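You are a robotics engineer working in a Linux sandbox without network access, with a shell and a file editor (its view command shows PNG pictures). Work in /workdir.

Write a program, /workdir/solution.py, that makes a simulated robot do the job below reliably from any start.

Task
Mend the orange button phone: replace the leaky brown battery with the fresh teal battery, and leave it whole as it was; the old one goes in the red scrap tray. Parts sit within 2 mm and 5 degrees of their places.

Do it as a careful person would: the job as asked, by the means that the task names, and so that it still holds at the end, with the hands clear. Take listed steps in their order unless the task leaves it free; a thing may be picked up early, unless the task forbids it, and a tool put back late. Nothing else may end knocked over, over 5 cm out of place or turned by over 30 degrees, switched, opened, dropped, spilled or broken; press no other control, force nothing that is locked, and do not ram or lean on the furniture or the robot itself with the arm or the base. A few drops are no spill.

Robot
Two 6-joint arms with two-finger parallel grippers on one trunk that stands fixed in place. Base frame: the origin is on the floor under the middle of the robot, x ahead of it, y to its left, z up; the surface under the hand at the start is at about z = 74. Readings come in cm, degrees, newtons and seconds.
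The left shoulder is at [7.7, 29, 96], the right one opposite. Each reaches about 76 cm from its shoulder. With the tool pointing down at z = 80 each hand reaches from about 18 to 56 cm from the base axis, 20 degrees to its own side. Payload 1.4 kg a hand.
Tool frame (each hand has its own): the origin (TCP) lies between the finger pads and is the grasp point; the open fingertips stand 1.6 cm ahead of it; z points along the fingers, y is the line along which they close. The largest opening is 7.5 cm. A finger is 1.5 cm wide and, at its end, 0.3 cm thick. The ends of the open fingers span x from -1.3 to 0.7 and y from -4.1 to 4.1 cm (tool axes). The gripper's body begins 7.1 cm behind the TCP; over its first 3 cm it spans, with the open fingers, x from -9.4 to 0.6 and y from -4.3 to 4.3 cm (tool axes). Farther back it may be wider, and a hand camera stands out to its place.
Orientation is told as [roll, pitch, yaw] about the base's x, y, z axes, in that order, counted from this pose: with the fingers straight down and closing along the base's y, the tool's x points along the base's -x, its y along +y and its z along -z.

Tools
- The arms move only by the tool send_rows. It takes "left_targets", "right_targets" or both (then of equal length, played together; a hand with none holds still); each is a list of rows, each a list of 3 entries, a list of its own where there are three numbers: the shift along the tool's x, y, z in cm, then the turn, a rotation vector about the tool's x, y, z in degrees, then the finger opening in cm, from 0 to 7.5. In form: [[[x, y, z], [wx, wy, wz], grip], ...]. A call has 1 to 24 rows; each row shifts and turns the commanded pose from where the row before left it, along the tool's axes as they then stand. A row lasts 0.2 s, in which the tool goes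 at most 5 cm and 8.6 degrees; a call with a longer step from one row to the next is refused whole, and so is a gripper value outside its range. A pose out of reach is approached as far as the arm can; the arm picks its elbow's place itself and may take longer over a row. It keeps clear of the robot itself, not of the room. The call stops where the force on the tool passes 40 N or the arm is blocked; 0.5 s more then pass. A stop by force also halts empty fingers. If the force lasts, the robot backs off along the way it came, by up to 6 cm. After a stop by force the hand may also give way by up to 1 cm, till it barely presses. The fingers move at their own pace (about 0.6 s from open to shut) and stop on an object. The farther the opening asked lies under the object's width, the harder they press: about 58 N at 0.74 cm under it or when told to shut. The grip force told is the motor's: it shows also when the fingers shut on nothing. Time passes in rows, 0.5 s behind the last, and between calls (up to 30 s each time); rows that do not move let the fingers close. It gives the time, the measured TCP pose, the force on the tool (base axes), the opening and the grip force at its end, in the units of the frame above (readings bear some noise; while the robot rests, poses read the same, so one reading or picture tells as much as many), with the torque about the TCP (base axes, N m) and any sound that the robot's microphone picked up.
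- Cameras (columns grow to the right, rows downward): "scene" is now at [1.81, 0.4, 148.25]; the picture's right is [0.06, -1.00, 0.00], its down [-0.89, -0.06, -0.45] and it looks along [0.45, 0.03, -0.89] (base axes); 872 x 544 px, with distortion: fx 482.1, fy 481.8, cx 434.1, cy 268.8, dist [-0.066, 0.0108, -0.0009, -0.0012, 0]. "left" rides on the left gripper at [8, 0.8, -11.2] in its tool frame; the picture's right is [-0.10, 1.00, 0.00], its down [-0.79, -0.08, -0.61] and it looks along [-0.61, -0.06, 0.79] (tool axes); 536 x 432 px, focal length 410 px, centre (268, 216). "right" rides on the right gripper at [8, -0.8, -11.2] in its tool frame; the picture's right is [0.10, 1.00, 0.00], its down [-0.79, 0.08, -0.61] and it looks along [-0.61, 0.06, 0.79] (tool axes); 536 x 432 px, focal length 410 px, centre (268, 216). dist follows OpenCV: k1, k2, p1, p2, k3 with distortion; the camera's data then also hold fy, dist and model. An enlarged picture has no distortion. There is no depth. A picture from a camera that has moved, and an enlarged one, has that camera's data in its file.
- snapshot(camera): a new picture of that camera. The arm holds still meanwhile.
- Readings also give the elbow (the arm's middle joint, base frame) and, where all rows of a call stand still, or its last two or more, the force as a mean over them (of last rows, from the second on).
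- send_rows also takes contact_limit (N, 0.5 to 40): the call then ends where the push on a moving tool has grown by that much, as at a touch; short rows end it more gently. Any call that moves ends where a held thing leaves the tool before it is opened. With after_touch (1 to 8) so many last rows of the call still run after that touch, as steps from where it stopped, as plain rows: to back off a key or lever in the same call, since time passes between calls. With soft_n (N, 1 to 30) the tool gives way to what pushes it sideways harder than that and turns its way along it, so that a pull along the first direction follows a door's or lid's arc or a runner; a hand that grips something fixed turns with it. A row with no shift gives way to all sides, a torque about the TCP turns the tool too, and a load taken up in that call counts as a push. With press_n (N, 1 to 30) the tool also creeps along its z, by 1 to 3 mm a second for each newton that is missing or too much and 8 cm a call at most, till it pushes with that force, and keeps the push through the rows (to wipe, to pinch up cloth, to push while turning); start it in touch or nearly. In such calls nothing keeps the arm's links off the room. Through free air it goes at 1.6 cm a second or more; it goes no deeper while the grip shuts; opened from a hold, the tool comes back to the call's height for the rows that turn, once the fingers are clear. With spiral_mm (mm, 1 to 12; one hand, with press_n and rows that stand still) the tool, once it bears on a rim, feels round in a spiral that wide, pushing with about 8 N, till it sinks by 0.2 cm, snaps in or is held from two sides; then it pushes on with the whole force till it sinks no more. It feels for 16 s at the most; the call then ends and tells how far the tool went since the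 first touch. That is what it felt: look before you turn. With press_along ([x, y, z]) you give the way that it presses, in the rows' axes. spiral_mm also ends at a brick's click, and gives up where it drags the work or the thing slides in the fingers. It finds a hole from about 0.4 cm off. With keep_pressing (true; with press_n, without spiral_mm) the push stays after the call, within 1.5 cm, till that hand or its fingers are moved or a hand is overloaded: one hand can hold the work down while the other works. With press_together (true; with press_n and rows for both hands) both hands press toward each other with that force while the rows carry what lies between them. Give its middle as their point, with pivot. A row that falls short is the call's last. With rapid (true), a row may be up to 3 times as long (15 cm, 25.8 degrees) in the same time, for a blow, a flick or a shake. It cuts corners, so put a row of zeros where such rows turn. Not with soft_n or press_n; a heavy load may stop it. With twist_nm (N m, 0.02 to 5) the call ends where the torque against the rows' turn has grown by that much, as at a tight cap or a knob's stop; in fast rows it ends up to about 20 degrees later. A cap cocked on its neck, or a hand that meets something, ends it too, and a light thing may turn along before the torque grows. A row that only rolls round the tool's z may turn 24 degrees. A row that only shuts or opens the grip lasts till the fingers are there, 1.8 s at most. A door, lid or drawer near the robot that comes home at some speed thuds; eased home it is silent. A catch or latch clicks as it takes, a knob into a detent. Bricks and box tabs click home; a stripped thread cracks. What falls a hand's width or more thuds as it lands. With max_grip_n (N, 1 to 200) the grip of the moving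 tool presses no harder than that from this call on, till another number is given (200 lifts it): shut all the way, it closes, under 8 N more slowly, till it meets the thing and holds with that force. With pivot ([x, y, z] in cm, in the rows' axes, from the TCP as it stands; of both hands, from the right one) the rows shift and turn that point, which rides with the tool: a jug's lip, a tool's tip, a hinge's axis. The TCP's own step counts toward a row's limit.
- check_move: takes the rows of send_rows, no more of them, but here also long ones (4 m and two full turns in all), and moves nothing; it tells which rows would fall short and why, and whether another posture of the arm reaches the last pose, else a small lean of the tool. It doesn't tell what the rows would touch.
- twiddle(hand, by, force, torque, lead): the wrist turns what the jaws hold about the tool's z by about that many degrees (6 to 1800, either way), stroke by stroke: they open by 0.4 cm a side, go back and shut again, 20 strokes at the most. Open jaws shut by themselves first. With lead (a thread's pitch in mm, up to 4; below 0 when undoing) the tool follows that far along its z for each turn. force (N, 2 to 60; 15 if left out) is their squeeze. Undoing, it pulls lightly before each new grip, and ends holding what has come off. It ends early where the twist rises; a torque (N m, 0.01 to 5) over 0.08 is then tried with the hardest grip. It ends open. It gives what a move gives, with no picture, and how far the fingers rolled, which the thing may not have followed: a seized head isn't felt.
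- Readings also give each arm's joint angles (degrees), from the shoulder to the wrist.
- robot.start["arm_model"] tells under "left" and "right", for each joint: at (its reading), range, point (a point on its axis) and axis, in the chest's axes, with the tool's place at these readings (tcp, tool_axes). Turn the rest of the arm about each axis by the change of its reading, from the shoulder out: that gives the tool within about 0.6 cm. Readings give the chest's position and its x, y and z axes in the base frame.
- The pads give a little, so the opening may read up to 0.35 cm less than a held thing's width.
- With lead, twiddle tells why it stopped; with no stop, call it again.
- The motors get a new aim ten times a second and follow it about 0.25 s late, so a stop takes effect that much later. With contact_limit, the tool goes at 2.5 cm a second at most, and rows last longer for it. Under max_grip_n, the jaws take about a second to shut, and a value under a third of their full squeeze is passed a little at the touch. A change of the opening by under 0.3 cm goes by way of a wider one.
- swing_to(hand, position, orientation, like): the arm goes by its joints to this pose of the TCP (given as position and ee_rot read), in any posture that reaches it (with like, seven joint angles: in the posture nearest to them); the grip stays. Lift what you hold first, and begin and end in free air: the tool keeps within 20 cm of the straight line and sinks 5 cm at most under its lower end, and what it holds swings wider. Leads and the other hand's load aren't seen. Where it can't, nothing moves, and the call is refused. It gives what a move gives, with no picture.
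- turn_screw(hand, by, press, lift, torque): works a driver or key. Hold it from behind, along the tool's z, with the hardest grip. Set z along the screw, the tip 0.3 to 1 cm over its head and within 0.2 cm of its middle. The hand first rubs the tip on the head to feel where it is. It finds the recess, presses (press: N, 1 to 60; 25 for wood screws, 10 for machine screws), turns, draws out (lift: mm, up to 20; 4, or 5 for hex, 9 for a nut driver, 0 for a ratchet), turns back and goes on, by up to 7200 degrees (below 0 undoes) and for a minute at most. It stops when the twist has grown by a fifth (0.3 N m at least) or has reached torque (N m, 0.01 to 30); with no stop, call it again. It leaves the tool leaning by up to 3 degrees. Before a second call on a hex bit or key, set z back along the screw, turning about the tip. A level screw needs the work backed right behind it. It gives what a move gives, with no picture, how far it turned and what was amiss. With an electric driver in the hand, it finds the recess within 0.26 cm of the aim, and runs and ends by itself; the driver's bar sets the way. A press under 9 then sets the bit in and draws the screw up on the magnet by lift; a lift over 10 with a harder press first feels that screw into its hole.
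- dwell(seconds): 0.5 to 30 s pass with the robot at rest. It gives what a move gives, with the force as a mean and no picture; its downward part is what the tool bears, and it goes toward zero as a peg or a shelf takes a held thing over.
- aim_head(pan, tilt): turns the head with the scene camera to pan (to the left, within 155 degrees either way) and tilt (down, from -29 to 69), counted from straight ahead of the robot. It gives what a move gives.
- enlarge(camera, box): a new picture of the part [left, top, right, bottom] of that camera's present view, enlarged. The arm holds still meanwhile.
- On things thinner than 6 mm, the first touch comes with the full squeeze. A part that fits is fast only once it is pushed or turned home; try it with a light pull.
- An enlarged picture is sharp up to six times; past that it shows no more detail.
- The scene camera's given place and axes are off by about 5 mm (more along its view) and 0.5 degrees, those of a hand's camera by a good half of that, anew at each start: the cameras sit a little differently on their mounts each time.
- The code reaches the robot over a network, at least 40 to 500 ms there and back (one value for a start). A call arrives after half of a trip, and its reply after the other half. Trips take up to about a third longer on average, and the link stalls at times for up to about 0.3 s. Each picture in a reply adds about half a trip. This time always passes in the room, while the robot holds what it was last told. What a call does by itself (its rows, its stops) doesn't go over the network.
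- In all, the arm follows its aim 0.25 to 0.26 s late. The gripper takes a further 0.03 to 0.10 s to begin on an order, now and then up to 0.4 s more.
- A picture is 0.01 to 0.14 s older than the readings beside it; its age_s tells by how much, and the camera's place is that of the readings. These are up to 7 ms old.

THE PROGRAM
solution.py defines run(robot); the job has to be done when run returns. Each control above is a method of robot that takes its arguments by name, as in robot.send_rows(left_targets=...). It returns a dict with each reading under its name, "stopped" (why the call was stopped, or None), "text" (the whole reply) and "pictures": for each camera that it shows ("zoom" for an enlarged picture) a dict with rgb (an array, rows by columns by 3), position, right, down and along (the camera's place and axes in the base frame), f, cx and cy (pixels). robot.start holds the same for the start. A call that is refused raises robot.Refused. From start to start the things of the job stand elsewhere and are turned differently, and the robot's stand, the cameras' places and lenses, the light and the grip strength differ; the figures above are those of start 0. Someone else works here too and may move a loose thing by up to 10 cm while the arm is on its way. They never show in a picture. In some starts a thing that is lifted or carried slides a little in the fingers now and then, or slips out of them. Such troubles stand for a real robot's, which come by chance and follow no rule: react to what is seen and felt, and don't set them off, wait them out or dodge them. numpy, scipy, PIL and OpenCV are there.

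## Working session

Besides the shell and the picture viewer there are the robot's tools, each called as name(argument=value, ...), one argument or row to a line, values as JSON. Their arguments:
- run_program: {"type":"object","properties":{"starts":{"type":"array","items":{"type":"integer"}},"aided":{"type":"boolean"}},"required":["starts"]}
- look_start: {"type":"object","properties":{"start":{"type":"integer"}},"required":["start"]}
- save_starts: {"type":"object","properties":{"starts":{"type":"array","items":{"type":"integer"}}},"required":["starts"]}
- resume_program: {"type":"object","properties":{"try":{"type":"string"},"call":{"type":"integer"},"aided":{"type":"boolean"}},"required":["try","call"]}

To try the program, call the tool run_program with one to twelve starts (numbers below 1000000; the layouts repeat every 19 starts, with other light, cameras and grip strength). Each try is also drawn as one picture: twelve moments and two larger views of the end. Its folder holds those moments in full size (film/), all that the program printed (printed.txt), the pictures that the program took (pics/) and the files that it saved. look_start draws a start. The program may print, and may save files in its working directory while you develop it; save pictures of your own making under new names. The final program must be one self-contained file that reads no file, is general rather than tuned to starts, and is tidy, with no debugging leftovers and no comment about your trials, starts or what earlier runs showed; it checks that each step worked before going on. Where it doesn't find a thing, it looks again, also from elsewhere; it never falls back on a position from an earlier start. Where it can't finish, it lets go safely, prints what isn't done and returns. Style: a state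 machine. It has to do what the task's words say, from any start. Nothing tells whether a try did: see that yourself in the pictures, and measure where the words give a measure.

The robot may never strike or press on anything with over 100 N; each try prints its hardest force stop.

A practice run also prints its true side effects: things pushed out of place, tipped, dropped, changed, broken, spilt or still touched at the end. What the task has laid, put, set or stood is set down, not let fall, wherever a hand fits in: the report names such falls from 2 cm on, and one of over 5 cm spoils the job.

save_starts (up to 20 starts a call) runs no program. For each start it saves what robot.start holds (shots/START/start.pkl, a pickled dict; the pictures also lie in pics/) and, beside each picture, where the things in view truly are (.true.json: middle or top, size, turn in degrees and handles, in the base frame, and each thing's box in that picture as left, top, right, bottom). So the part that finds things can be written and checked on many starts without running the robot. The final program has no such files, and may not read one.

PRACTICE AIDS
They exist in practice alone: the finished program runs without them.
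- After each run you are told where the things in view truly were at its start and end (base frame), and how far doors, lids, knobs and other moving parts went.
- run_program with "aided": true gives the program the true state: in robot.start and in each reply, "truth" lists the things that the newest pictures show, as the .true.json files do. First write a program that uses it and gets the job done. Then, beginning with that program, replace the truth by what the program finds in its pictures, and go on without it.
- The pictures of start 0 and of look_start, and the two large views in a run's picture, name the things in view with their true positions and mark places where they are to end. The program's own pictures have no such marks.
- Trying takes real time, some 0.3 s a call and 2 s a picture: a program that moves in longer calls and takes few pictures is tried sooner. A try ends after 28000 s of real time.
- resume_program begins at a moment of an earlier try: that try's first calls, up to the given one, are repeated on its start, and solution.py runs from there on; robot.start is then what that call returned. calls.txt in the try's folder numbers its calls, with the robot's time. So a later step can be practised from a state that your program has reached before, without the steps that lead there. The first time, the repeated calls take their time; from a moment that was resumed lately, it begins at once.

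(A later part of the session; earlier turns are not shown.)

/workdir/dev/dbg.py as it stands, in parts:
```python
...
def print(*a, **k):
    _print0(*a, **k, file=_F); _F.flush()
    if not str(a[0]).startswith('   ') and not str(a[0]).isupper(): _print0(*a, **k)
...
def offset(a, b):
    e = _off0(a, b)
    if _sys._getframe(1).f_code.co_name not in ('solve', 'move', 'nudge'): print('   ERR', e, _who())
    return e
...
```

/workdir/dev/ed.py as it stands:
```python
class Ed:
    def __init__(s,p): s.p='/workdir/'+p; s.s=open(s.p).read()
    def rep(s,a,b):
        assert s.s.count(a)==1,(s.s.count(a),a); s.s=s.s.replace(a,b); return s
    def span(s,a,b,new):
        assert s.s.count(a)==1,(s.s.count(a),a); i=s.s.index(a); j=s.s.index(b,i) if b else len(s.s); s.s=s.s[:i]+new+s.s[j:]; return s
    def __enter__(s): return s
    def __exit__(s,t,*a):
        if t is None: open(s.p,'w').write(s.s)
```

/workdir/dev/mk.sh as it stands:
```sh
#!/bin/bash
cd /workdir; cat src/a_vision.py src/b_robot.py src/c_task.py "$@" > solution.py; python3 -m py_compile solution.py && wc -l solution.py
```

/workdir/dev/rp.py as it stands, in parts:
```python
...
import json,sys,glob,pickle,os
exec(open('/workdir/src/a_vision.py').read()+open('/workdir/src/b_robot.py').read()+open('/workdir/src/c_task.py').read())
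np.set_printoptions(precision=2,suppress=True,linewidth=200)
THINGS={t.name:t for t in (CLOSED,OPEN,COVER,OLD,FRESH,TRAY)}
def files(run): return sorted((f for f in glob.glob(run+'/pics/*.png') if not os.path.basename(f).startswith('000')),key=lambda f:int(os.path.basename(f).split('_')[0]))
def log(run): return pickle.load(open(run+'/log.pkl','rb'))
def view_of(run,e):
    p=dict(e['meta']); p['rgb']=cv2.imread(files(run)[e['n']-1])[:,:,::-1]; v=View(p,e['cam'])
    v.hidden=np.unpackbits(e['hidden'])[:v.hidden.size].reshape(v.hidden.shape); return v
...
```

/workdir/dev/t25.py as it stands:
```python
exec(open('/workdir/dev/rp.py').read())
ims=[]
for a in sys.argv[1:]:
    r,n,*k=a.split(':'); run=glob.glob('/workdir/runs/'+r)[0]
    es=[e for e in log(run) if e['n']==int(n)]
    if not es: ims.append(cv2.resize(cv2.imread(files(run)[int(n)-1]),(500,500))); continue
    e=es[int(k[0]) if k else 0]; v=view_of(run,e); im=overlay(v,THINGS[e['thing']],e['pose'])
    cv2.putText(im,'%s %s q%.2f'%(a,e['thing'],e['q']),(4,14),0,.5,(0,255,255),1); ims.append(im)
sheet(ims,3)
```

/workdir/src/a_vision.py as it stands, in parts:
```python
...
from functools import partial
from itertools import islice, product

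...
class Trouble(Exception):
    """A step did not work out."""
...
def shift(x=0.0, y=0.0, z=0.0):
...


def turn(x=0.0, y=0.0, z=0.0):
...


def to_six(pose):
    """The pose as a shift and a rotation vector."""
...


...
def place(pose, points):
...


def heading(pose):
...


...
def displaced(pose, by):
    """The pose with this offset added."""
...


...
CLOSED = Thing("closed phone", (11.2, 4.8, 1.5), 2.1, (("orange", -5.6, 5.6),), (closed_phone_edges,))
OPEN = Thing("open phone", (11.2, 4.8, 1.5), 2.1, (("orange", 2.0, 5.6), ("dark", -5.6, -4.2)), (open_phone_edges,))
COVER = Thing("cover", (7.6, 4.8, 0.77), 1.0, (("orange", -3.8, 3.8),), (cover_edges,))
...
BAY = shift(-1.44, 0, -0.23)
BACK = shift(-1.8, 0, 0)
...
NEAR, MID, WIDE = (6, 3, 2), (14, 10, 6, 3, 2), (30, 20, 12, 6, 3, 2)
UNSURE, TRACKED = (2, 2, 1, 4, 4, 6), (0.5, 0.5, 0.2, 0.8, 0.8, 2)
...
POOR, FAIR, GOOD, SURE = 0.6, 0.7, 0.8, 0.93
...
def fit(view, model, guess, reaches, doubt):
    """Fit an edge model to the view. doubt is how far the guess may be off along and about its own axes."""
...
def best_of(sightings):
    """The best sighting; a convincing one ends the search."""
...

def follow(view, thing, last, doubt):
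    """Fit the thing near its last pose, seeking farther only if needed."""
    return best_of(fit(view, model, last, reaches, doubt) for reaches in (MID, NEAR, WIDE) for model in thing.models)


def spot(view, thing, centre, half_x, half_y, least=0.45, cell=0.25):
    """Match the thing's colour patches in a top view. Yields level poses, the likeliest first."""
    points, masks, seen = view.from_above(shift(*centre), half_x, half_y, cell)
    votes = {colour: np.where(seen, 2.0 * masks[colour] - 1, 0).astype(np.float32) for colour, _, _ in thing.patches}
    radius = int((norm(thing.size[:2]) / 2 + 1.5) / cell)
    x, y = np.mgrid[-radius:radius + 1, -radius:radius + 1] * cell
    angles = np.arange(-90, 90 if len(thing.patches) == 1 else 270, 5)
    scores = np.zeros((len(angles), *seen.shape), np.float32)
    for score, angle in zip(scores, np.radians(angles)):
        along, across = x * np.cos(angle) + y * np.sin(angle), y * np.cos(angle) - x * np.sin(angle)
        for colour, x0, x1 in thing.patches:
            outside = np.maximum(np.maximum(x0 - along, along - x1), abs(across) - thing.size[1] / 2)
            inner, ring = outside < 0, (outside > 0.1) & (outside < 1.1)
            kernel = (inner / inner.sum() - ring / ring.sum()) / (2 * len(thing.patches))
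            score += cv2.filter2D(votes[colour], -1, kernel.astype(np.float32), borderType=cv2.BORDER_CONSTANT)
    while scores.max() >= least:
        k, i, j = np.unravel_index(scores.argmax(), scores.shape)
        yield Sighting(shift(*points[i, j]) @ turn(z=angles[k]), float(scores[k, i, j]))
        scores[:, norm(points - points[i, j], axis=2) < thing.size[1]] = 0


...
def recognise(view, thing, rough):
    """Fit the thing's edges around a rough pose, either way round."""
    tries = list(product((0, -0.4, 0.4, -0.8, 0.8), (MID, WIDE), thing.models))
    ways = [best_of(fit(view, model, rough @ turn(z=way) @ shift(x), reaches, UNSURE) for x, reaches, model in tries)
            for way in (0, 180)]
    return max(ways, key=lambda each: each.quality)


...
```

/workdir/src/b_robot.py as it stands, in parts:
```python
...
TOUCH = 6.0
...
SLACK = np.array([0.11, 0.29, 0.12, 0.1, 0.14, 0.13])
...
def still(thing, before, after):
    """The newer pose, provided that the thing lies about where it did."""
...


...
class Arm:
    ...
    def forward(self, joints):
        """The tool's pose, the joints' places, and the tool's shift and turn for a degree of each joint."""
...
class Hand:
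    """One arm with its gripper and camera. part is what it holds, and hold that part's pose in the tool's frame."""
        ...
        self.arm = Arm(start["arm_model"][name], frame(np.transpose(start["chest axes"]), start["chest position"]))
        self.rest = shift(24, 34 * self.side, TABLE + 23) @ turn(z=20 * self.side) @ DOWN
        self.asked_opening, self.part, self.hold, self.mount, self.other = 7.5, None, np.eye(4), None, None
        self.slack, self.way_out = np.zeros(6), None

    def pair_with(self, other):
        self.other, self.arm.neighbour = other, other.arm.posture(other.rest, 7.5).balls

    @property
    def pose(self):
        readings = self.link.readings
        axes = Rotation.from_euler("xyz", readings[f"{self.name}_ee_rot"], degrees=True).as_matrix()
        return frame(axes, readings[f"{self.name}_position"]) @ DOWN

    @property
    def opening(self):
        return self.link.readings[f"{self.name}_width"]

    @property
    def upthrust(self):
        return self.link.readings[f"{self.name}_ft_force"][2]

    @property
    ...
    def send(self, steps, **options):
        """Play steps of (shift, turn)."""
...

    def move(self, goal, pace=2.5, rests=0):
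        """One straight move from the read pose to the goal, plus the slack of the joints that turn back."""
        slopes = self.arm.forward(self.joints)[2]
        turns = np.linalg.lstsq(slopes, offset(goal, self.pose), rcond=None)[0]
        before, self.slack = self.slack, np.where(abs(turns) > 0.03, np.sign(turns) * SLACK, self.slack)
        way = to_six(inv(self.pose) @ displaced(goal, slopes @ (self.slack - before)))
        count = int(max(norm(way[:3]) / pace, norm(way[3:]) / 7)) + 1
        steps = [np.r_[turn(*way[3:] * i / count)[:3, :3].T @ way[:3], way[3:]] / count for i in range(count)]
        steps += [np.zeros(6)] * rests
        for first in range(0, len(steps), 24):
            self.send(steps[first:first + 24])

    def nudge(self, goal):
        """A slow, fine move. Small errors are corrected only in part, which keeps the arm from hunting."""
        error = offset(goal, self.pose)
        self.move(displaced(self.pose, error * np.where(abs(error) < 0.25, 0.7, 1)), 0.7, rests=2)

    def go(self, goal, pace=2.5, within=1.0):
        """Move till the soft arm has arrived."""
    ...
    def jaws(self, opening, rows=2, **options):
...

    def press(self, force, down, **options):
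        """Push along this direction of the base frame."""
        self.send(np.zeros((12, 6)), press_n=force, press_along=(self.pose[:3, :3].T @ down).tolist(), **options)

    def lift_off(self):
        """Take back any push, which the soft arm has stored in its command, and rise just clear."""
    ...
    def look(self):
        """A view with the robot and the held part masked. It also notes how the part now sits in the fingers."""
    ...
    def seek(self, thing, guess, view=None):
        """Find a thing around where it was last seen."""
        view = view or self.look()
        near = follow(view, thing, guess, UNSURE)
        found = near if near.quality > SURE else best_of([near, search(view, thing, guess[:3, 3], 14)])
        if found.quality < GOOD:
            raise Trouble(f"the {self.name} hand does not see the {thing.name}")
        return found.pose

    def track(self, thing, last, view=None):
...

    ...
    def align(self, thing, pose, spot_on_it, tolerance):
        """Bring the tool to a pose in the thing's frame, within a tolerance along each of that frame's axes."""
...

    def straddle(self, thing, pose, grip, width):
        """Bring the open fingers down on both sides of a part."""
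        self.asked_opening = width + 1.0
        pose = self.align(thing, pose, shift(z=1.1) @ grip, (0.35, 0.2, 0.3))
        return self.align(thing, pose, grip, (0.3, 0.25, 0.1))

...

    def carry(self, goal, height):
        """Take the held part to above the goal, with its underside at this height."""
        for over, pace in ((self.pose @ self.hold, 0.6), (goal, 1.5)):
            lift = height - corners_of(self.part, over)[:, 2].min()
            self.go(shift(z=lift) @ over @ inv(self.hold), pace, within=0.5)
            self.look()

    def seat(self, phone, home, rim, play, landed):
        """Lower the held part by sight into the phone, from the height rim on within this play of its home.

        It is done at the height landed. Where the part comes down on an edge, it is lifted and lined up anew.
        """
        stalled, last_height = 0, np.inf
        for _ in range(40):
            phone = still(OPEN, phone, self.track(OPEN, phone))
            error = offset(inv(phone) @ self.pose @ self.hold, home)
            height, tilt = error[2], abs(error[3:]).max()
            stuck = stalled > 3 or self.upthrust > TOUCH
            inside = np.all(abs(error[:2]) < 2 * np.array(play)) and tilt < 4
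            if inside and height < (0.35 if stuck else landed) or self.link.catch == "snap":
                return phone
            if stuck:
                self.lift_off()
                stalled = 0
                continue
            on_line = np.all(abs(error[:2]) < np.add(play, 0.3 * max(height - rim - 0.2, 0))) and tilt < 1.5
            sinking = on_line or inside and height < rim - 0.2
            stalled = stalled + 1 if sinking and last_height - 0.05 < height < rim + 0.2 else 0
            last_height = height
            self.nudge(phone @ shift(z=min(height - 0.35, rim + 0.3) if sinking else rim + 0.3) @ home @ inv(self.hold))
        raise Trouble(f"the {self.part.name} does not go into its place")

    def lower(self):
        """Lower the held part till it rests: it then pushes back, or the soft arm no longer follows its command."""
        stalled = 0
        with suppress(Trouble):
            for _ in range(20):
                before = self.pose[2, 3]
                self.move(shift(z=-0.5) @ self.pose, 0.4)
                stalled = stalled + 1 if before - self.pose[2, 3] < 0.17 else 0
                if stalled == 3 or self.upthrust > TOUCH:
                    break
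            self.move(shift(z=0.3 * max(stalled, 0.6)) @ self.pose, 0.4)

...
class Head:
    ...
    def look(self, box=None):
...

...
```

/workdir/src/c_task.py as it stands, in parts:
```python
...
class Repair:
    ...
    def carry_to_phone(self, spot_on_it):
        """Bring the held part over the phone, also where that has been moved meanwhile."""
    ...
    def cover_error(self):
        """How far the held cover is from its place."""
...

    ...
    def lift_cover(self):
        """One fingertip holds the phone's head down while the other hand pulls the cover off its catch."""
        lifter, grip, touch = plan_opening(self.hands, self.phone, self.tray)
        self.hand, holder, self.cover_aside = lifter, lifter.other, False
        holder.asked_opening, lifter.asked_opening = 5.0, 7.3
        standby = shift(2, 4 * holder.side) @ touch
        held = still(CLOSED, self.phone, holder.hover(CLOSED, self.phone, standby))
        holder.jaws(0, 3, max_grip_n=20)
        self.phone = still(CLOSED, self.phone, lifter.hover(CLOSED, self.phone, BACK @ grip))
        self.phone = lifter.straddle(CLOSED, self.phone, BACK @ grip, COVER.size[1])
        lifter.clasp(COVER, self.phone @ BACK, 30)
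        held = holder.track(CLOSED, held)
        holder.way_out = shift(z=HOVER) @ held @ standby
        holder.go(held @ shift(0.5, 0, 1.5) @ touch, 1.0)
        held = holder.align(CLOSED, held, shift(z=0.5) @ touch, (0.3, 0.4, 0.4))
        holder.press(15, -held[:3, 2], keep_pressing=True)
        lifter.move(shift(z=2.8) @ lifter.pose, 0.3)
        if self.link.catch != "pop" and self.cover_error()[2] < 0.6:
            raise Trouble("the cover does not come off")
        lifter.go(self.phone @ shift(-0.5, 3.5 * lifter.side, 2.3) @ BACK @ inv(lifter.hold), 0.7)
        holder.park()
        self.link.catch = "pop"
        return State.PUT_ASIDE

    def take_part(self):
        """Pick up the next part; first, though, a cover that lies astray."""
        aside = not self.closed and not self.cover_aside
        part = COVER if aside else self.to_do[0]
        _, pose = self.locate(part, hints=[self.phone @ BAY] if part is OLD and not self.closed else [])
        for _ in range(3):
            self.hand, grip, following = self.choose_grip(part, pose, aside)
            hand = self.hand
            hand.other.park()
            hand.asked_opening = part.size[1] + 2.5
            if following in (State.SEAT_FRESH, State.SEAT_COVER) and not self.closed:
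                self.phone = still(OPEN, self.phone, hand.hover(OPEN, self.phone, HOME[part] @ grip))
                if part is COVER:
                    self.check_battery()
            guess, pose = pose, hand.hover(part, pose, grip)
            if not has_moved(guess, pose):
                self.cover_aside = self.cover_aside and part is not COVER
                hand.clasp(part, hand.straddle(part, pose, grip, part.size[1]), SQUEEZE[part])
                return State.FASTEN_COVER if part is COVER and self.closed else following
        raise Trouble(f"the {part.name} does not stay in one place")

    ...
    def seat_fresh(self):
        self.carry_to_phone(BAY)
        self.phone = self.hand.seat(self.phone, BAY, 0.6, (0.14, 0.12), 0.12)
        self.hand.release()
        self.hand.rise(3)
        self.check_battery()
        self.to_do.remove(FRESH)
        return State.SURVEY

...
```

```bash
cd /workdir; for f in runs/030_*/log.txt; do grep -E "^      [LR] t" $f | grep -m1 -B1 -A1 "press<lift_cover" | sed -E 's/by \[[^]]*\]//; s/t[0-9]+ //' | cut -c7-130; done
```

```text
L move<nudge<align n5  -> [44.07, -9.5, 77.2] [-46.8, 4.8, -0.3] F [0.1, 0.6, 0.4] w 0.0  
L press<lift_cover<step n12  -> [44.93, -11.01, 76.67] [-53.8, 4.0, -2.8] F [-1.1, 2.6, 9.3] w 0.0  ['heard: pop']
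R move<lift_cover<step n11  -> [39.19, -11.75, 79.68] [1.3, -34.9, 17.9] F [-0.1, 0.0, -0.4] w 4.7  
L move<nudge<align n5  -> [46.34, 11.9, 76.48] [-53.6, 3.6, 10.5] F [0.1, 0.9, 1.3] w 0.0  
L press<lift_cover<step n12  -> [46.89, 11.18, 75.97] [-60.8, 4.4, 8.9] F [-3.4, 1.4, 10.6] w 0.0  
R move<lift_cover<step n12  -> [41.24, 9.94, 80.21] [2.6, -35.1, 14.1] F [-0.4, 0.7, -0.8] w 4.73  ['heard: pop']
L move<nudge<align n4  -> [37.71, -13.79, 78.2] [-49.6, 9.7, -12.3] F [2.0, -0.7, -1.2] w 0.0  
L press<lift_cover<step n12  -> [38.24, -15.32, 77.67] [-56.4, 8.2, -14.6] F [-3.4, 5.2, 8.9] w 0.0  
R move<lift_cover<step n11  -> [32.39, -15.4, 79.83] [5.8, -33.7, -0.4] F [0.3, 0.8, -1.4] w 4.71  ['heard: pop']
R move<nudge<align n4  -> [43.86, -6.94, 77.86] [43.2, 1.1, 7.9] F [-0.1, 0.7, 1.1] w 0.01  
R press<lift_cover<step n12  -> [44.51, -5.7, 76.98] [49.0, 1.7, 7.6] F [-0.9, -1.3, 9.3] w 0.01  
L move<lift_cover<step n11  -> [38.92, -2.3, 77.34] [0.7, -29.0, -13.0] F [2.8, 1.5, -6.5] w 4.72  
R move<nudge<align n4  -> [44.36, -19.53, 77.18] [54.0, 6.1, -2.5] F [0.1, -0.6, 0.6] w 0.0  
R press<lift_cover<step n12  -> [44.6, -18.78, 76.41] [60.4, 8.7, -4.2] F [-2.5, -1.4, 10.0] w 0.0  
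L move<lift_cover<step n10  -> [38.92, -18.58, 80.57] [-4.3, -35.7, -4.2] F [0.3, -0.4, -1.5] w 4.7  ['heard: pop']
R move<nudge<align n5  -> [45.6, -5.51, 77.77] [42.7, 4.5, -2.4] F [0.6, -1.1, 0.1] w 0.0  
R press<lift_cover<step n12  -> [46.57, -4.1, 77.01] [49.3, 4.2, -1.5] F [-1.5, -2.2, 8.6] w 0.0  
L move<lift_cover<step n12  -> [41.44, -2.45, 80.15] [-3.4, -34.7, -18.3] F [0.1, 0.2, -1.2] w 4.73  ['heard: pop']
L move<nudge<align n5  -> [41.32, -0.02, 77.12] [-40.0, 7.7, -14.2] F [0.5, 0.7, 1.0] w 0.01  
L press<lift_cover<step n12  -> [41.59, -1.15, 76.63] [-45.9, 8.3, -13.9] F [-0.5, 1.6, 10.0] w 0.01  
R move<lift_cover<step n10  -> [36.14, -2.57, 79.17] [2.5, -31.0, 0.1] F [0.3, -0.1, -0.4] w 4.72  ['heard: pop']
R move<nudge<align n5  -> [44.62, -11.11, 77.84] [42.6, 7.5, -8.6] F [-0.1, 0.0, -0.4] w 0.02  
R press<lift_cover<step n12  -> [45.27, -10.04, 77.38] [48.8, 8.5, -7.9] F [-1.8, -2.4, 9.4] w 0.02  
L move<lift_cover<step n12  -> [40.04, -8.35, 80.04] [0.9, -35.6, -26.9] F [-1.6, 1.9, -0.1] w 4.72  ['heard: pop']
```

```bash
cd /workdir; python3 - <<'E'
import sys; sys.path.insert(0,'dev')
from ed import Ed
with Ed('src/b_robot.py') as e:
    e.span('    def move(self, goal','    def nudge','''    def move(self, goal, pace=2.5, rests=0):
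        """One straight move from the read pose to the goal, plus the slack of the joints that turn back."""
        slopes = self.arm.forward(self.joints)[2]
        turns = np.linalg.lstsq(slopes, offset(goal, self.pose), rcond=None)[0]
        before, self.slack = self.slack, np.where(abs(turns) > 0.03, np.sign(turns) * SLACK, self.slack)
        way = to_six(inv(self.pose) @ displaced(goal, slopes @ (self.slack - before)))
        count = int(max(norm(way[:3]) / pace, norm(way[3:]) / 7)) + 1
        steps = [np.r_[turn(*way[3:] * i / count)[:3, :3].T @ way[:3], way[3:]] / count for i in range(count)]
        steps += [np.zeros(6)] * rests
        for first in range(0, len(steps), 24):
            self.send(steps[first:first + 24])

    def relax(self):
        """Take back the slack, which the joints would slowly creep through."""
        lead, self.slack = self.arm.forward(self.joints)[2] @ self.slack, np.zeros(6)
        self.send([to_six(inv(self.pose) @ displaced(self.pose, -lead))])

''')
    e.span('    def straddle(','    def carry(','''    def straddle(self, part, thing, pose, grip):
        """Bring the open fingers down on both sides of a part. The pose and the grip are those of the thing seen."""
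        self.asked_opening = part.size[1] + (1.0 if part is COVER else 0.7)
        pose = self.align(thing, pose, shift(z=1.1) @ grip, (0.35, 0.17, 0.3))
        pose = self.align(thing, pose, grip, (0.3, 0.25, 0.1))
        self.relax()
        return pose

    def clasp(self, part, pose, force):
        self.jaws(0, 6, max_grip_n=force)
        if abs(self.opening - part.size[1]) > 0.4:
            raise Trouble(f"the fingers closed to {self.opening:.1f} cm, not on the {part.name}")
        self.part, self.hold = part, inv(self.pose) @ pose
        self.look()

    def release(self):
        """Open wider than the phone, so that the fingers cannot take hold of it."""
        self.part = None
        self.jaws(OPEN.size[1] + 1, 4)

''')
    e.span('    def seat(self','    def lower','''    def seat(self, phone, home, rim, play, landed):
        """Lower the held part by sight into the phone, from the height rim on within this play of its home.

        It is done at the height landed. Where the part comes down on an edge, it is lifted and lined up anew, once.
        """
        stalled, last_height, lifted = 0, np.inf, False
        for _ in range(30):
            phone = still(OPEN, phone, self.track(OPEN, phone))
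            error = offset(inv(phone) @ self.pose @ self.hold, home)
            height, tilt = error[2], abs(error[3:]).max()
            inside = np.all(abs(error[:2]) < 2 * np.array(play)) and tilt < 4
            on_line = np.all(abs(error[:2]) < np.add(play, 0.3 * max(height - rim - 0.2, 0))) and tilt < 1.5
            sinking = on_line or inside and height < rim - 0.2
            stalled = stalled + 1 if sinking and last_height - 0.05 < height < rim + 0.2 else 0
            stuck, last_height = stalled > 2 or self.upthrust > TOUCH, height
            if inside and height < (landed + 0.15 if stalled > 1 or stuck else landed) or self.link.catch == "snap":
                return phone
            if stuck and lifted:
                break
            if stuck:
                self.lift_off()
                lifted = True
            else:
                target = min(height - 0.35, rim + 0.3) if sinking else rim + 0.3
                self.nudge(phone @ shift(z=target) @ home @ inv(self.hold))
        self.lift_off()
        raise Trouble(f"the {self.part.name} does not go into its place")

''')
    e.rep('''    @property
    def joints(self):''','''    @property
    def grip_depth(self):
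        """How far the fingertips reach below the top of the held part."""
        return -place(inv(self.hold), [[0.55, 0, 1.6], [-0.3, 0, 1.6]])[:, 2].min()

    @property
    def joints(self):''')
with Ed('src/c_task.py') as e:
    e.rep("lifter.straddle(CLOSED, self.phone, BACK @ grip, COVER.size[1])","lifter.straddle(COVER, CLOSED, self.phone, BACK @ grip)")
    e.rep("hand.straddle(part, pose, grip, part.size[1])","hand.straddle(part, part, pose, grip)")
    e.span("        holder.press(15,","        lifter.go(self.phone @ shift(-0.5","""        holder.press(13, -held[:3, 2] - 0.3 * holder.pose[:3, 2] * (1, 1, 0), keep_pressing=True)
        free = lifter.pose[2, 3] + 2
        for height in (2.6, 1.3, 1.3):
            lifter.move(shift(z=height) @ lifter.pose @ lifter.hold @ turn(y=-1.2 * height) @ inv(lifter.hold), 0.3)
            if self.link.catch == "pop" or lifter.pose[2, 3] > free:
                break
        if self.link.catch != "pop" and self.cover_error()[2] < 0.6:
            raise Trouble("the cover does not come off")
""")
    e.rep('''        self.carry_to_phone(BAY)
        self.phone = self.hand.seat(self.phone, BAY, 0.6, (0.14, 0.12), 0.12)
''','''        """The battery goes down till it lies in the bay or the fingertips stand on the bay's walls."""
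        self.carry_to_phone(BAY)
        self.phone = self.hand.seat(self.phone, BAY, 0.6, (0.14, 0.12), np.clip(self.hand.grip_depth - 0.17, 0.15, 0.33))
''')
with Ed('src/b_robot.py') as e:
    e.rep("press_along=(self.pose[:3, :3].T @ down).tolist()","press_along=(self.pose[:3, :3].T @ down / norm(down)).tolist()")
E
dev/mk.sh dev/dbg.py
```

```text
1299 solution.py
```

run_program(
  starts=[51,53,54,55,57,58,60,61,62,64],
  aided=true,
)

```text
start 51: the program ran to its end; ended at 251 s after 220 calls; force stops 0; side effects: none; picture: runs/031_start51/film.png
truly, at the start (base frame, cm): orange button phone middle [43.5, 9.7, 75.3], turned -76.0 degrees; fresh teal battery middle [45.6, -1.4, 75.6], turned -87.0 degrees; orange battery cover middle [41.7, 9.2, 75.7], turned -76.0 degrees; scrap top [23.7, 26.4, 74.4], turned -87.0 degrees; red scrap tray middle [23.7, 26.4, 75.5], turned -87.0 degrees; blue repair pad middle [42.3, 4.6, 74.6], turned -87.0 degrees; battery leaflet middle [67.4, -11.3, 87.3], turned -90.0 degrees
truly, at the end (base frame, cm): orange button phone middle [43.5, 9.9, 75.3], turned -74.0 degrees; orange battery cover middle [41.7, 9.4, 75.7], turned -74.0 degrees; leaky brown battery middle [25.1, 26.2, 74.7], turned -84.0 degrees; scrap top [23.7, 26.4, 74.4], turned -87.0 degrees; red scrap tray middle [23.7, 26.4, 75.5], turned -87.0 degrees; blue repair pad middle [42.3, 4.6, 74.6], turned -87.0 degrees
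The phone has its fresh battery and is closed; the old battery is in the scrap tray.
pictures 90

start 53: the program ran to its end; ended at 254 s after 208 calls; force stops 0; side effects: none; picture: runs/031_start53/film.png
truly, at the start (base frame, cm): orange button phone middle [40.7, -4.9, 75.3], turned -104.0 degrees; fresh teal battery middle [39.6, -15.9, 75.6], turned -103.0 degrees; orange battery cover middle [39.0, -4.5, 75.7], turned -104.0 degrees; scrap top [28.8, 18.3, 74.4], turned -67.0 degrees; blue repair pad middle [38.1, -9.1, 74.6], turned -103.0 degrees; red scrap tray middle [28.8, 18.3, 75.5], turned -67.0 degrees; battery leaflet middle [65.6, -21.7, 87.3], turned -88.0 degrees
truly, at the end (base frame, cm): orange button phone middle [40.7, -4.8, 75.3], turned -105.0 degrees; orange battery cover middle [39.0, -4.4, 75.7], turned -105.0 degrees; leaky brown battery middle [30.4, 17.8, 74.7], turned -45.0 degrees; scrap top [28.8, 18.3, 74.4], turned -67.0 degrees; red scrap tray middle [28.8, 18.3, 75.5], turned -67.0 degrees; blue repair pad middle [38.1, -9.1, 74.6], turned -103.0 degrees; battery leaflet middle [65.6, -21.7, 87.3], turned -88.0 degrees
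The phone has its fresh battery and is closed; the old battery is in the scrap tray.
pictures 89

start 54: the program ran to its end; ended at 449 s after 269 calls; force stops 0; side effects: none; picture: runs/031_start54/film.png
truly, at the start (base frame, cm): orange button phone middle [38.1, -6.4, 75.3], turned -121.0 degrees; fresh teal battery middle [42.1, -16.7, 75.6], turned -107.0 degrees; orange battery cover middle [36.6, -5.5, 75.7], turned -121.0 degrees; blue repair pad middle [41.0, -9.9, 74.6], turned -107.0 degrees; red scrap tray middle [45.4, 14.2, 75.5], turned -58.0 degrees; battery leaflet middle [73.2, -12.9, 87.3], turned -97.0 degrees
truly, at the end (base frame, cm): orange button phone middle [37.9, -6.0, 75.3], turned -122.0 degrees; orange battery cover middle [36.4, -5.0, 75.7], turned -122.0 degrees; leaky brown battery middle [46.0, 14.0, 74.7], turned -91.0 degrees; scrap top [45.4, 14.2, 74.4], turned -58.0 degrees; blue repair pad middle [41.0, -9.9, 74.6], turned -107.0 degrees; red scrap tray middle [45.4, 14.2, 75.5], turned -58.0 degrees
  trouble: the right hand does not see the open phone
  trouble: the right hand does not see the open phone
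  trouble: the right hand does not see the open phone
  trouble: the right hand does not see the open phone
  trouble: the right hand does not see the open phone
The phone has its fresh battery and is closed; the old battery is in the scrap tray.
pictures 127

start 55: the program ran to its end; ended at 275 s after 207 calls; force stops 0; side effects: none; picture: runs/031_start55/film.png
truly, at the start (base frame, cm): orange button phone middle [37.3, -4.2, 75.3], turned -113.0 degrees; fresh teal battery middle [39.4, -13.2, 75.6], turned -122.0 degrees; orange battery cover middle [35.6, -3.5, 75.7], turned -113.0 degrees; scrap top [35.1, 17.3, 74.4], turned -87.0 degrees; red scrap tray middle [35.1, 17.3, 75.5], turned -87.0 degrees; blue repair pad middle [40.2, -6.3, 74.6], turned -122.0 degrees; battery leaflet middle [68.5, -5.6, 87.3], turned -85.0 degrees
truly, at the end (base frame, cm): orange button phone middle [36.5, -4.8, 75.3], turned -115.0 degrees; orange battery cover middle [34.9, -4.1, 75.7], turned -115.0 degrees; leaky brown battery middle [36.2, 16.8, 74.7], turned -90.0 degrees; scrap top [35.1, 17.3, 74.4], turned -87.0 degrees; red scrap tray middle [35.1, 17.3, 75.5], turned -87.0 degrees; blue repair pad middle [40.2, -6.3, 74.6], turned -122.0 degrees
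The phone has its fresh battery and is closed; the old battery is in the scrap tray.
pictures 88

start 57: the program ran to its end; ended at 254 s after 213 calls; force stops 0; side effects: none; picture: runs/031_start57/film.png
truly, at the start (base frame, cm): orange button phone middle [37.4, -5.7, 75.3], turned -124.0 degrees; fresh teal battery middle [38.5, -13.6, 75.6], turned -122.0 degrees; orange battery cover middle [35.9, -4.7, 75.7], turned -124.0 degrees; scrap top [33.9, 23.1, 74.4], turned -90.0 degrees; red scrap tray middle [33.9, 23.1, 75.5], turned -90.0 degrees; blue repair pad middle [39.2, -6.7, 74.6], turned -122.0 degrees; battery leaflet middle [71.4, -16.7, 87.3], turned -77.0 degrees
truly, at the end (base frame, cm): orange button phone middle [36.9, -6.3, 75.3], turned -123.0 degrees; orange battery cover middle [35.4, -5.3, 75.7], turned -123.0 degrees; leaky brown battery middle [34.6, 23.3, 74.7], turned -91.0 degrees; scrap top [33.9, 23.1, 74.4], turned -91.0 degrees; red scrap tray middle [33.9, 23.1, 75.5], turned -91.0 degrees; blue repair pad middle [39.2, -6.7, 74.6], turned -122.0 degrees
The phone has its fresh battery and is closed; the old battery is in the scrap tray.
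pictures 86

start 58: the program ran to its end; ended at 258 s after 215 calls; force stops 0; side effects: none; picture: runs/031_start58/film.png
truly, at the start (base frame, cm): orange button phone middle [37.1, -4.2, 75.3], turned -127.0 degrees; fresh teal battery middle [37.8, -16.9, 75.6], turned -115.0 degrees; orange battery cover middle [35.7, -3.2, 75.7], turned -127.0 degrees; scrap top [27.7, 19.2, 74.4], turned -91.0 degrees; red scrap tray middle [27.7, 19.2, 75.5], turned -91.0 degrees; blue repair pad middle [37.7, -10.0, 74.6], turned -115.0 degrees; battery leaflet middle [69.7, -0.2, 87.3], turned -95.0 degrees
truly, at the end (base frame, cm): orange button phone middle [36.8, -4.0, 75.3], turned -127.0 degrees; orange battery cover middle [35.4, -2.9, 75.7], turned -127.0 degrees; leaky brown battery middle [28.1, 19.7, 74.7], turned -114.0 degrees; scrap top [27.7, 19.2, 74.4], turned -91.0 degrees; red scrap tray middle [27.7, 19.2, 75.5], turned -91.0 degrees; blue repair pad middle [37.7, -10.0, 74.6], turned -115.0 degrees
The phone has its fresh battery and is closed; the old battery is in the scrap tray.
pictures 87

start 60: the program ran to its end; ended at 600 s after 567 calls; force stops 0; side effects: none; picture: runs/031_start60/film.png
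truly, at the start (base frame, cm): orange button phone middle [38.1, -11.9, 75.3], turned -75.0 degrees; fresh teal battery middle [39.3, -17.6, 75.6], turned -72.0 degrees; orange battery cover middle [36.4, -12.4, 75.7], turned -75.0 degrees; scrap top [37.7, 18.1, 74.4], turned -111.0 degrees; blue repair pad middle [34.5, -12.6, 74.6], turned -72.0 degrees; red scrap tray middle [37.7, 18.1, 75.5], turned -111.0 degrees; battery leaflet middle [63.7, -12.1, 87.3], turned -87.0 degrees
truly, at the end (base frame, cm): orange button phone middle [39.6, -9.7, 75.3], turned -37.0 degrees; orange battery cover middle [38.5, -11.1, 75.7], turned -37.0 degrees; leaky brown battery middle [38.5, 18.9, 74.7], turned 90.0 degrees; scrap top [37.7, 18.1, 74.4], turned -112.0 degrees; red scrap tray middle [37.7, 18.1, 75.5], turned -112.0 degrees; blue repair pad middle [34.5, -12.5, 74.6], turned -72.0 degrees
  trouble: the right hand does not see the open phone
  trouble: the right hand does not settle at the fresh battery
  trouble: the right hand does not settle at the fresh battery
  trouble: the right hand does not settle at the fresh battery
  trouble: the right hand does not settle at the fresh battery
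  trouble: the right hand does not settle at the fresh battery
  trouble: the right hand does not settle at the fresh battery
The phone has its fresh battery and is closed; the old battery is in the scrap tray.
pictures 268

start 61: the program ran to its end; ended at 268 s after 239 calls; force stops 0; side effects: none; picture: runs/031_start61/film.png
truly, at the start (base frame, cm): orange button phone middle [38.1, -7.1, 75.3], turned -136.0 degrees; fresh teal battery middle [38.9, -19.4, 75.6], turned -118.0 degrees; orange battery cover middle [36.8, -5.9, 75.7], turned -136.0 degrees; scrap top [45.0, 19.9, 74.4], turned -127.0 degrees; blue repair pad middle [39.1, -12.5, 74.6], turned -118.0 degrees; red scrap tray middle [45.0, 19.9, 75.5], turned -127.0 degrees; battery leaflet middle [69.5, -14.0, 87.3], turned -92.0 degrees
truly, at the end (base frame, cm): orange button phone middle [37.8, -7.0, 75.3], turned -137.0 degrees; orange battery cover middle [36.6, -5.6, 75.7], turned -137.0 degrees; leaky brown battery middle [44.7, 21.2, 74.7], turned -87.0 degrees; scrap top [45.0, 19.9, 74.4], turned -127.0 degrees; red scrap tray middle [45.0, 19.9, 75.5], turned -127.0 degrees; blue repair pad middle [39.1, -12.5, 74.6], turned -118.0 degrees
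  trouble: the fresh battery left the fingers
The phone has its fresh battery and is closed; the old battery is in the scrap tray.
pictures 104

start 62: the program ran to its end; ended at 254 s after 210 calls; force stops 0; side effects: none; picture: runs/031_start62/film.png
truly, at the start (base frame, cm): orange button phone middle [42.8, -4.7, 75.3], turned -71.0 degrees; fresh teal battery middle [47.5, -12.9, 75.6], turned -59.0 degrees; orange battery cover middle [41.1, -5.3, 75.7], turned -71.0 degrees; scrap top [48.6, 25.4, 74.4], turned -63.0 degrees; blue repair pad middle [41.7, -9.1, 74.6], turned -59.0 degrees; red scrap tray middle [48.6, 25.4, 75.5], turned -63.0 degrees
truly, at the end (base frame, cm): orange button phone middle [42.4, -4.6, 75.3], turned -70.0 degrees; orange battery cover middle [40.7, -5.3, 75.7], turned -70.0 degrees; leaky brown battery middle [51.1, 25.4, 74.7], turned -91.0 degrees; scrap top [48.6, 25.4, 74.4], turned -63.0 degrees; red scrap tray middle [48.6, 25.4, 75.5], turned -63.0 degrees; blue repair pad middle [41.8, -9.1, 74.6], turned -59.0 degrees
The phone has its fresh battery and is closed; the old battery is in the scrap tray.
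pictures 84

start 64: the program ran to its end; ended at 259 s after 211 calls; force stops 0; side effects: none; picture: runs/031_start64/film.png
truly, at the start (base frame, cm): orange button phone middle [50.0, -6.2, 75.3], turned -100.0 degrees; fresh teal battery middle [45.8, -14.0, 75.6], turned -113.0 degrees; orange battery cover middle [48.2, -5.9, 75.7], turned -100.0 degrees; scrap top [58.2, 16.9, 74.4], turned -97.0 degrees; blue repair pad middle [45.5, -7.1, 74.6], turned -113.0 degrees; red scrap tray middle [58.2, 16.9, 75.5], turned -97.0 degrees; battery leaflet middle [74.2, -17.9, 87.3], turned -85.0 degrees
truly, at the end (base frame, cm): orange button phone middle [49.8, -6.1, 75.3], turned -102.0 degrees; orange battery cover middle [48.1, -5.8, 75.7], turned -102.0 degrees; leaky brown battery middle [59.7, 17.1, 74.7], turned -94.0 degrees; scrap top [58.2, 16.9, 74.4], turned -97.0 degrees; blue repair pad middle [45.5, -7.1, 74.6], turned -113.0 degrees; red scrap tray middle [58.2, 16.9, 75.5], turned -97.0 degrees
  trouble: the right hand does not see the open phone
The phone has its fresh battery and is closed; the old battery is in the scrap tray.
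pictures 87
```

```bash
cd /workdir; python3 dev/sum.py 031 | sed 's/the //g; s/ hand//g'; cat > dev/ctx.sh <<'E'
#!/bin/bash
# run pattern before after [nth]
grep -v has_moved /workdir/runs/$1/log.txt | sed -E 's/by \[[^]]*\] //; s/  +/ /g' | cut -c1-170 > /tmp/l
n=$(grep -n -E "$2" /tmp/l | sed -n "${5:-1}p" | cut -d: -f1); sed -n "$((n-$3)),$((n+$4))p" /tmp/l
E
chmod +x dev/ctx.sh; dev/ctx.sh 031_start54 trouble 9 0; dev/ctx.sh 031_start64 trouble 7 0; dev/ctx.sh 031_start60 trouble 12 0;  dev/ctx.sh 031_start61 trouble 6 4
```

```text
031_start51 L13: LIFT7(pop) aside take4 SCRAP take2 FRESH4 take3 COVER4 FAST4(snap) I | F11 ph0.2
031_start53 L15: LIFT6(pop) aside take2 SCRAP take2 FRESH4 take4 COVER5 FAST3(snap) I | F8 ph0.1
031_start54 L16: LIFT4(pop) aside take4 SCRAP take[!right does not see open phone] REC take[!right does not see open phone] REC take[!right does not see open phone] REC take[!right does not see open phone] REC take[!right does not see open phone] REC take4 FRESH2 take4 COVER4 FAST2(snap) I | F10 ph0.4
031_start55 L17: LIFT3(pop) aside take5 SCRAP take2 FRESH4 take4 COVER4 FAST4(snap) I | F10 ph1.0
031_start57 L0: LIFT3(pop) aside take4 SCRAP take2 FRESH5 take5 COVER4 FAST4(snap) I | F10 ph0.8
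031_start58 L1: LIFT3(pop) aside take3 SCRAP take4 FRESH3 take4 COVER4 FAST4(snap) I | F11 ph0.4
031_start60 L3: LIFT5[!right does not see open phone] REC(pop) take4 aside take5 aside take3 SCRAP take12[!right does not settle at fresh batte] REC take11[!right does not settle at fresh batte] REC take12[!right does not settle at fresh batte] REC take11[!right does not settle at fresh batte] REC take11[!right does not settle at fresh batte] REC take11[!right does not settle at fresh batte] REC take4 FRESH6 take7 COVER4 FAST3(snap) I | F28 ph2.7
031_start61 L4: LIFT6(pop) aside take5 SCRAP take2 FRESH[!fresh battery left fingers] REC take2 FRESH5 take5 COVER4 FAST3(snap) I | F11 ph0.3
031_start62 L5: LIFT7(pop) aside take5 SCRAP take3 FRESH5 take3 COVER4 FAST2(snap) I | F9 ph0.4
031_start64 L7: LIFT6(pop) aside take2 SCRAP take[!right does not see open phone] REC take4 FRESH3 take2 COVER5 FAST3(snap) I | F9 ph0.2
 #43 share orange 0.89
TAKE_PART
 #44 spot fresh battery [(0.89, array([ 42.25, -16.75, -15. ]))]
 #45 recognise fresh battery q0.99 [ 42.37 -16.74 75.38 0.24 -0.84 -16.35] find<locate<take_part
 #45 share teal 0.87
 R t209 move<go<hover n14 -> [36.86, -5.48, 82.01] [0.1, 0.2, -31.6] F [-2.2, -2.4, 0.5] w 5.86 
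 #46 follow open phone q0.54 [ 37.95 -4.62 76.01 4.22 -5.66 -29. ] seek<hover<take_part
 #46 spot open phone [(0.68, array([ 38.07, -4.41, -30. ]))]
 #46 recognise open phone q0.54 [ 37.95 -4.62 76.02 4.14 -5.62 -29.05] best_of<search<seek
 trouble: the right hand does not see the open phone
TAKE_PART
 #37 spot fresh battery [(0.9, array([ 46.5, -14. , -25. ]))]
 #38 recognise fresh battery q1.00 [ 46.95 -14.13 74.82 -0.25 -0.95 -23.14] find<locate<take_part
 #38 share teal 0.87
 R t158 move<go<hover n17 -> [48.3, -6.23, 82.01] [-0.1, -24.1, -10.8] F [-4.2, -2.6, -0.1] w 5.92 
 #39 follow open phone q0.58 [50.15 -6.24 75.94 1.73 -2.52 -8.28] seek<hover<take_part
 #39 spot open phone []
 trouble: the right hand does not see the open phone
 TRUE orange battery cover [36.4, -12.4, 75.7] 15.0 0 [75.3, 76.1]
 R t46 move<lift_cover<step n9 -> [34.56, -12.09, 78.97] [3.9, -36.7, 12.3] F [1.2, 0.9, -5.0] w 4.71 
 TRUE orange button phone [36.7, -12.6, 76.2] 15.0 9 [74.6, 77.8]
 TRUE orange battery cover [35.0, -13.1, 76.8] 15.0 9 [75.9, 77.8]
 R t47 move<lift_cover<step n5 -> [34.77, -11.96, 80.78] [3.9, -39.2, 12.1] F [1.9, 1.2, -2.0] w 4.71 
 TRUE orange button phone [36.9, -12.5, 77.8] 15.0 16 [75.6, 80.1]
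 TRUE orange battery cover [35.3, -12.9, 78.7] 15.0 16 [77.3, 80.0]
 TRUE orange battery cover [35.3, -12.9, 78.7] 15.0 16 [77.3, 80.1]
 #15 follow cover q0.08 [ 35.2 -11.85 79.81 3.45 -3.96 14.28] look<track<cover_error
 #15 follow open phone q0.00 None track<cover_error<lift_cover
 #15 follow open phone q0.19 [ 38.41 -12.64 76.81 3.38 -1.17 17.03] seek<track<cover_error
 #15 spot open phone []
 trouble: the right hand does not see the open phone
 R t162 jaws<clasp<take_part n6 -> [38.97, -19.27, 76.82] [1.5, -0.9, -22.6] F [0.7, 0.3, 0.1] w 3.32 
 TRUE fresh teal battery [38.9, -19.4, 75.6] -28.0 0 [75.3, 75.9]
 #50 follow fresh battery q0.98 [ 38.93 -19.21 75.62 1.24 -0.68 -22.8 ] look<clasp<take_part
SEAT_FRESH
 R t164 move<go<carry n5 -> [38.98, -19.23, 79.06] [1.3, -0.6, -22.6] F [2.3, -0.1, -1.1] w 2.19 
 TRUE fresh teal battery [38.9, -19.2, 75.6] -19.0 0 [75.3, 75.8]
 trouble: the fresh battery left the fingers
RECOVER
 R t165 jaws<recover<step n3 -> [38.99, -19.28, 79.07] [1.3, -0.6, -22.6] F [0.2, -0.1, -0.1] w 2.7 
SURVEY
 R t166 move<go<rise n4 -> [38.94, -19.27, 82.51] [1.4, -0.7, -22.6] F [0.2, -1.1, -0.7] w 2.7 
```

```bash
cd /workdir; python3 dev/t25.py 031_start54:46:0 031_start64:39:0 031_start54:44; python3 - <<'E'
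import cv2,sys
exec(open('/workdir/dev/rp.py').read())
a=cv2.imread('v/m.jpg'); 
for i,(r,n) in enumerate((('031_start54',46),)):
    a[:,1000:]=cv2.resize(cv2.imread(files('runs/'+r)[n-1]),(500,500))
cv2.imwrite('v/m.jpg',a)
for r,n in (('031_start54',46),('031_start64',39)):
    e=[e for e in log('runs/'+r) if e['n']==n][0]; print(to_six(e['guess']), e['truth']['orange button phone'])
E
grep "open phone" runs/031_start54/log.txt | sed -n '8,40p' | cut -c1-120 | grep -E "follow|recog" | tail -22
```

```text
[ 37.82  -6.16  76.1    0.     0.   -31.61] ([37.9, -6.2, 75.3], -32.0, 0, [74.6, 76.1])
[ 50.12  -6.35  76.1    0.     0.   -10.93] ([49.7, -6.4, 75.3], -11.0, 0, [74.6, 76.1])
    #46 follow open phone q0.54 [ 37.95  -4.62  76.01   4.22  -5.66 -29.  ] seek<hover<take_part
    #46 recognise open phone q0.54 [ 37.95  -4.62  76.02   4.14  -5.62 -29.05] best_of<search<seek
    #51 recognise open phone q0.91 [ 37.77  -5.99  76.17  -0.3   -0.74 -31.64] find<locate<survey
    #54 follow open phone q0.46 [ 38.01  -4.68  76.08   3.93  -4.65 -28.92] seek<hover<take_part
    #54 recognise open phone q0.52 [ 37.97  -4.65  76.07   3.88  -5.45 -29.08] best_of<search<seek
    #59 recognise open phone q0.91 [ 37.78  -5.99  76.17  -0.24  -0.72 -31.63] find<locate<survey
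    #62 follow open phone q0.48 [ 37.95  -4.64  76.11   4.04  -4.71 -28.94] seek<hover<take_part
    #62 recognise open phone q0.52 [ 37.95  -4.63  76.07   4.2   -5.29 -29.07] best_of<search<seek
    #67 recognise open phone q0.92 [ 37.78  -5.99  76.16  -0.26  -0.71 -31.63] find<locate<survey
    #70 follow open phone q0.53 [ 37.97  -4.64  76.07   4.21  -5.35 -28.95] seek<hover<take_part
    #70 recognise open phone q0.53 [ 37.96  -4.63  76.08   4.09  -5.46 -29.01] best_of<search<seek
    #75 recognise open phone q0.92 [ 37.77  -5.99  76.17  -0.29  -0.77 -31.64] find<locate<survey
    #78 follow open phone q0.51 [ 37.99  -4.62  76.01   3.93  -5.71 -29.02] seek<hover<take_part
    #78 recognise open phone q0.54 [ 38.    -4.63  75.99   4.2   -5.81 -28.99] best_of<search<seek
    #83 recognise open phone q0.92 [ 37.77  -5.99  76.17  -0.26  -0.72 -31.63] find<locate<survey
    #86 follow open phone q0.53 [ 38.07  -4.67  76.11   4.15  -5.81 -29.02] seek<hover<take_part
    #86 recognise open phone q1.00 [ 37.97  -4.4   76.64   3.84  -2.66 -32.24] best_of<search<seek
```

View /workdir/v/m.jpg

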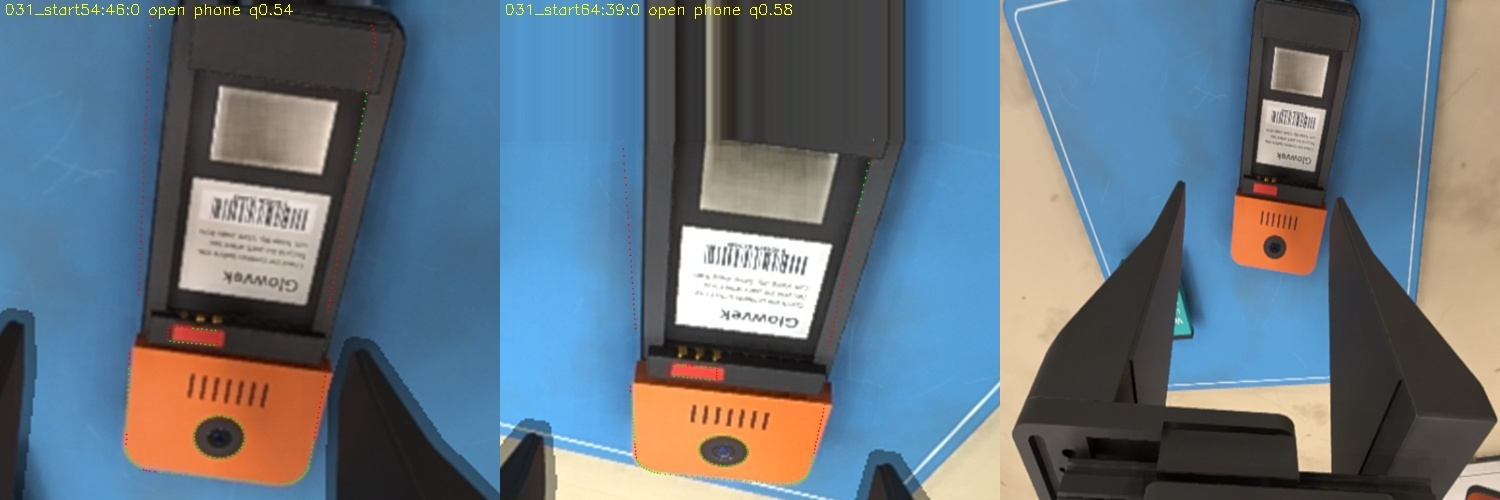

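```bash
cd /workdir; python3 - <<'E'
import sys; sys.path.insert(0,'dev')
from ed import Ed
with Ed('src/a_vision.py') as e:
    e.span('def follow(','def spot(','''def follow(view, thing, last, doubt):
    """Fit the thing near its last pose, seeking farther only if needed."""
    return best_of(fit(view, model, last, reaches, doubt) for reaches in (MID, NEAR, WIDE) for model in thing.models)


def improve(view, thing, sighting):
    """A partial fit may cling to a wrong edge: try again with either end swung aside, or the whole shifted."""
    if not 0.3 < sighting.quality < SURE:
        return sighting
    end = 0.35 * thing.size[0]
    swings = [shift(x) @ turn(z=angle) @ shift(-x) for x in (end, -end) for angle in (5, -5)]
    shifts = [shift(0.6), shift(-0.6), shift(y=0.6), shift(y=-0.6)]
    refits = (fit(view, model, sighting.pose @ change, MID, UNSURE) for change in swings + shifts for model in thing.models)
    return best_of(chain([sighting], refits))


''')
    e.rep("from itertools import islice, product","from itertools import chain, islice, product")
    e.rep("    return max(ways, key=lambda each: each.quality)\n","    return improve(view, thing, max(ways, key=lambda each: each.quality))\n")
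with Ed('src/b_robot.py') as e:
    e.rep("near = follow(view, thing, guess, UNSURE)","near = improve(view, thing, follow(view, thing, guess, UNSURE))")
E
cat > dev/t39.py <<'E'
exec(open('/workdir/dev/rp.py').read())
rng=np.random.default_rng(0); imp=improve; res={}
class H: name='x'
for run in sorted(glob.glob('runs/03[01]_*')):
    L=log(run); seen=set()
    for e in L:
        if e['kind']!='follow' or e['doubt']!=UNSURE or e['q']<.9 or e['n'] in seen: continue
        seen.add(e['n']); v=view_of(run,e); th=THINGS[e['thing']]
        if rng.random()<.5 and th is not OPEN: continue
        g=shift(*(e['pose'][:3,3]+rng.normal(0,1,3)*[1.2,1.2,.5]))@turn(z=heading(e['pose'])+rng.normal(0,3))
        o=[]
        for improve in (lambda v,t,s:s, imp):
            try: p=Hand.seek(H,th,g,v); d=abs(offset(p,e['pose'])); o.append(0 if d[:3].max()<.25 and d[3:].max()<2 else 1)
            except Trouble: o.append(2)
        if o[1]: print(run,e['n'],th.name,o,d)
        res.setdefault(th.name,[]).append(o)
for k,r in res.items(): r=np.array(r); print(k,len(r),'wrong',(r==1).sum(0),'none',(r==2).sum(0))
E
time python3 dev/t39.py
```

```text
runs/031_start51 46 open phone [2, 2] [0.01 0.02 0.02 0.04 0.07 0.01]
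runs/031_start51 87 open phone [2, 2] [0.   0.   0.01 0.01 0.08 0.01]
runs/031_start53 6 closed phone [2, 2] [0.   0.   0.01 0.01 0.08 0.01]
closed phone 12 wrong [0 0] none [1 1]
old battery 8 wrong [0 0] none [0 0]
open phone 48 wrong [1 0] none [3 2]
cover 10 wrong [0 0] none [0 0]
fresh battery 16 wrong [0 0] none [0 0]
real	1m15.376s
user	1m13.806s
sys	0m0.316s
```

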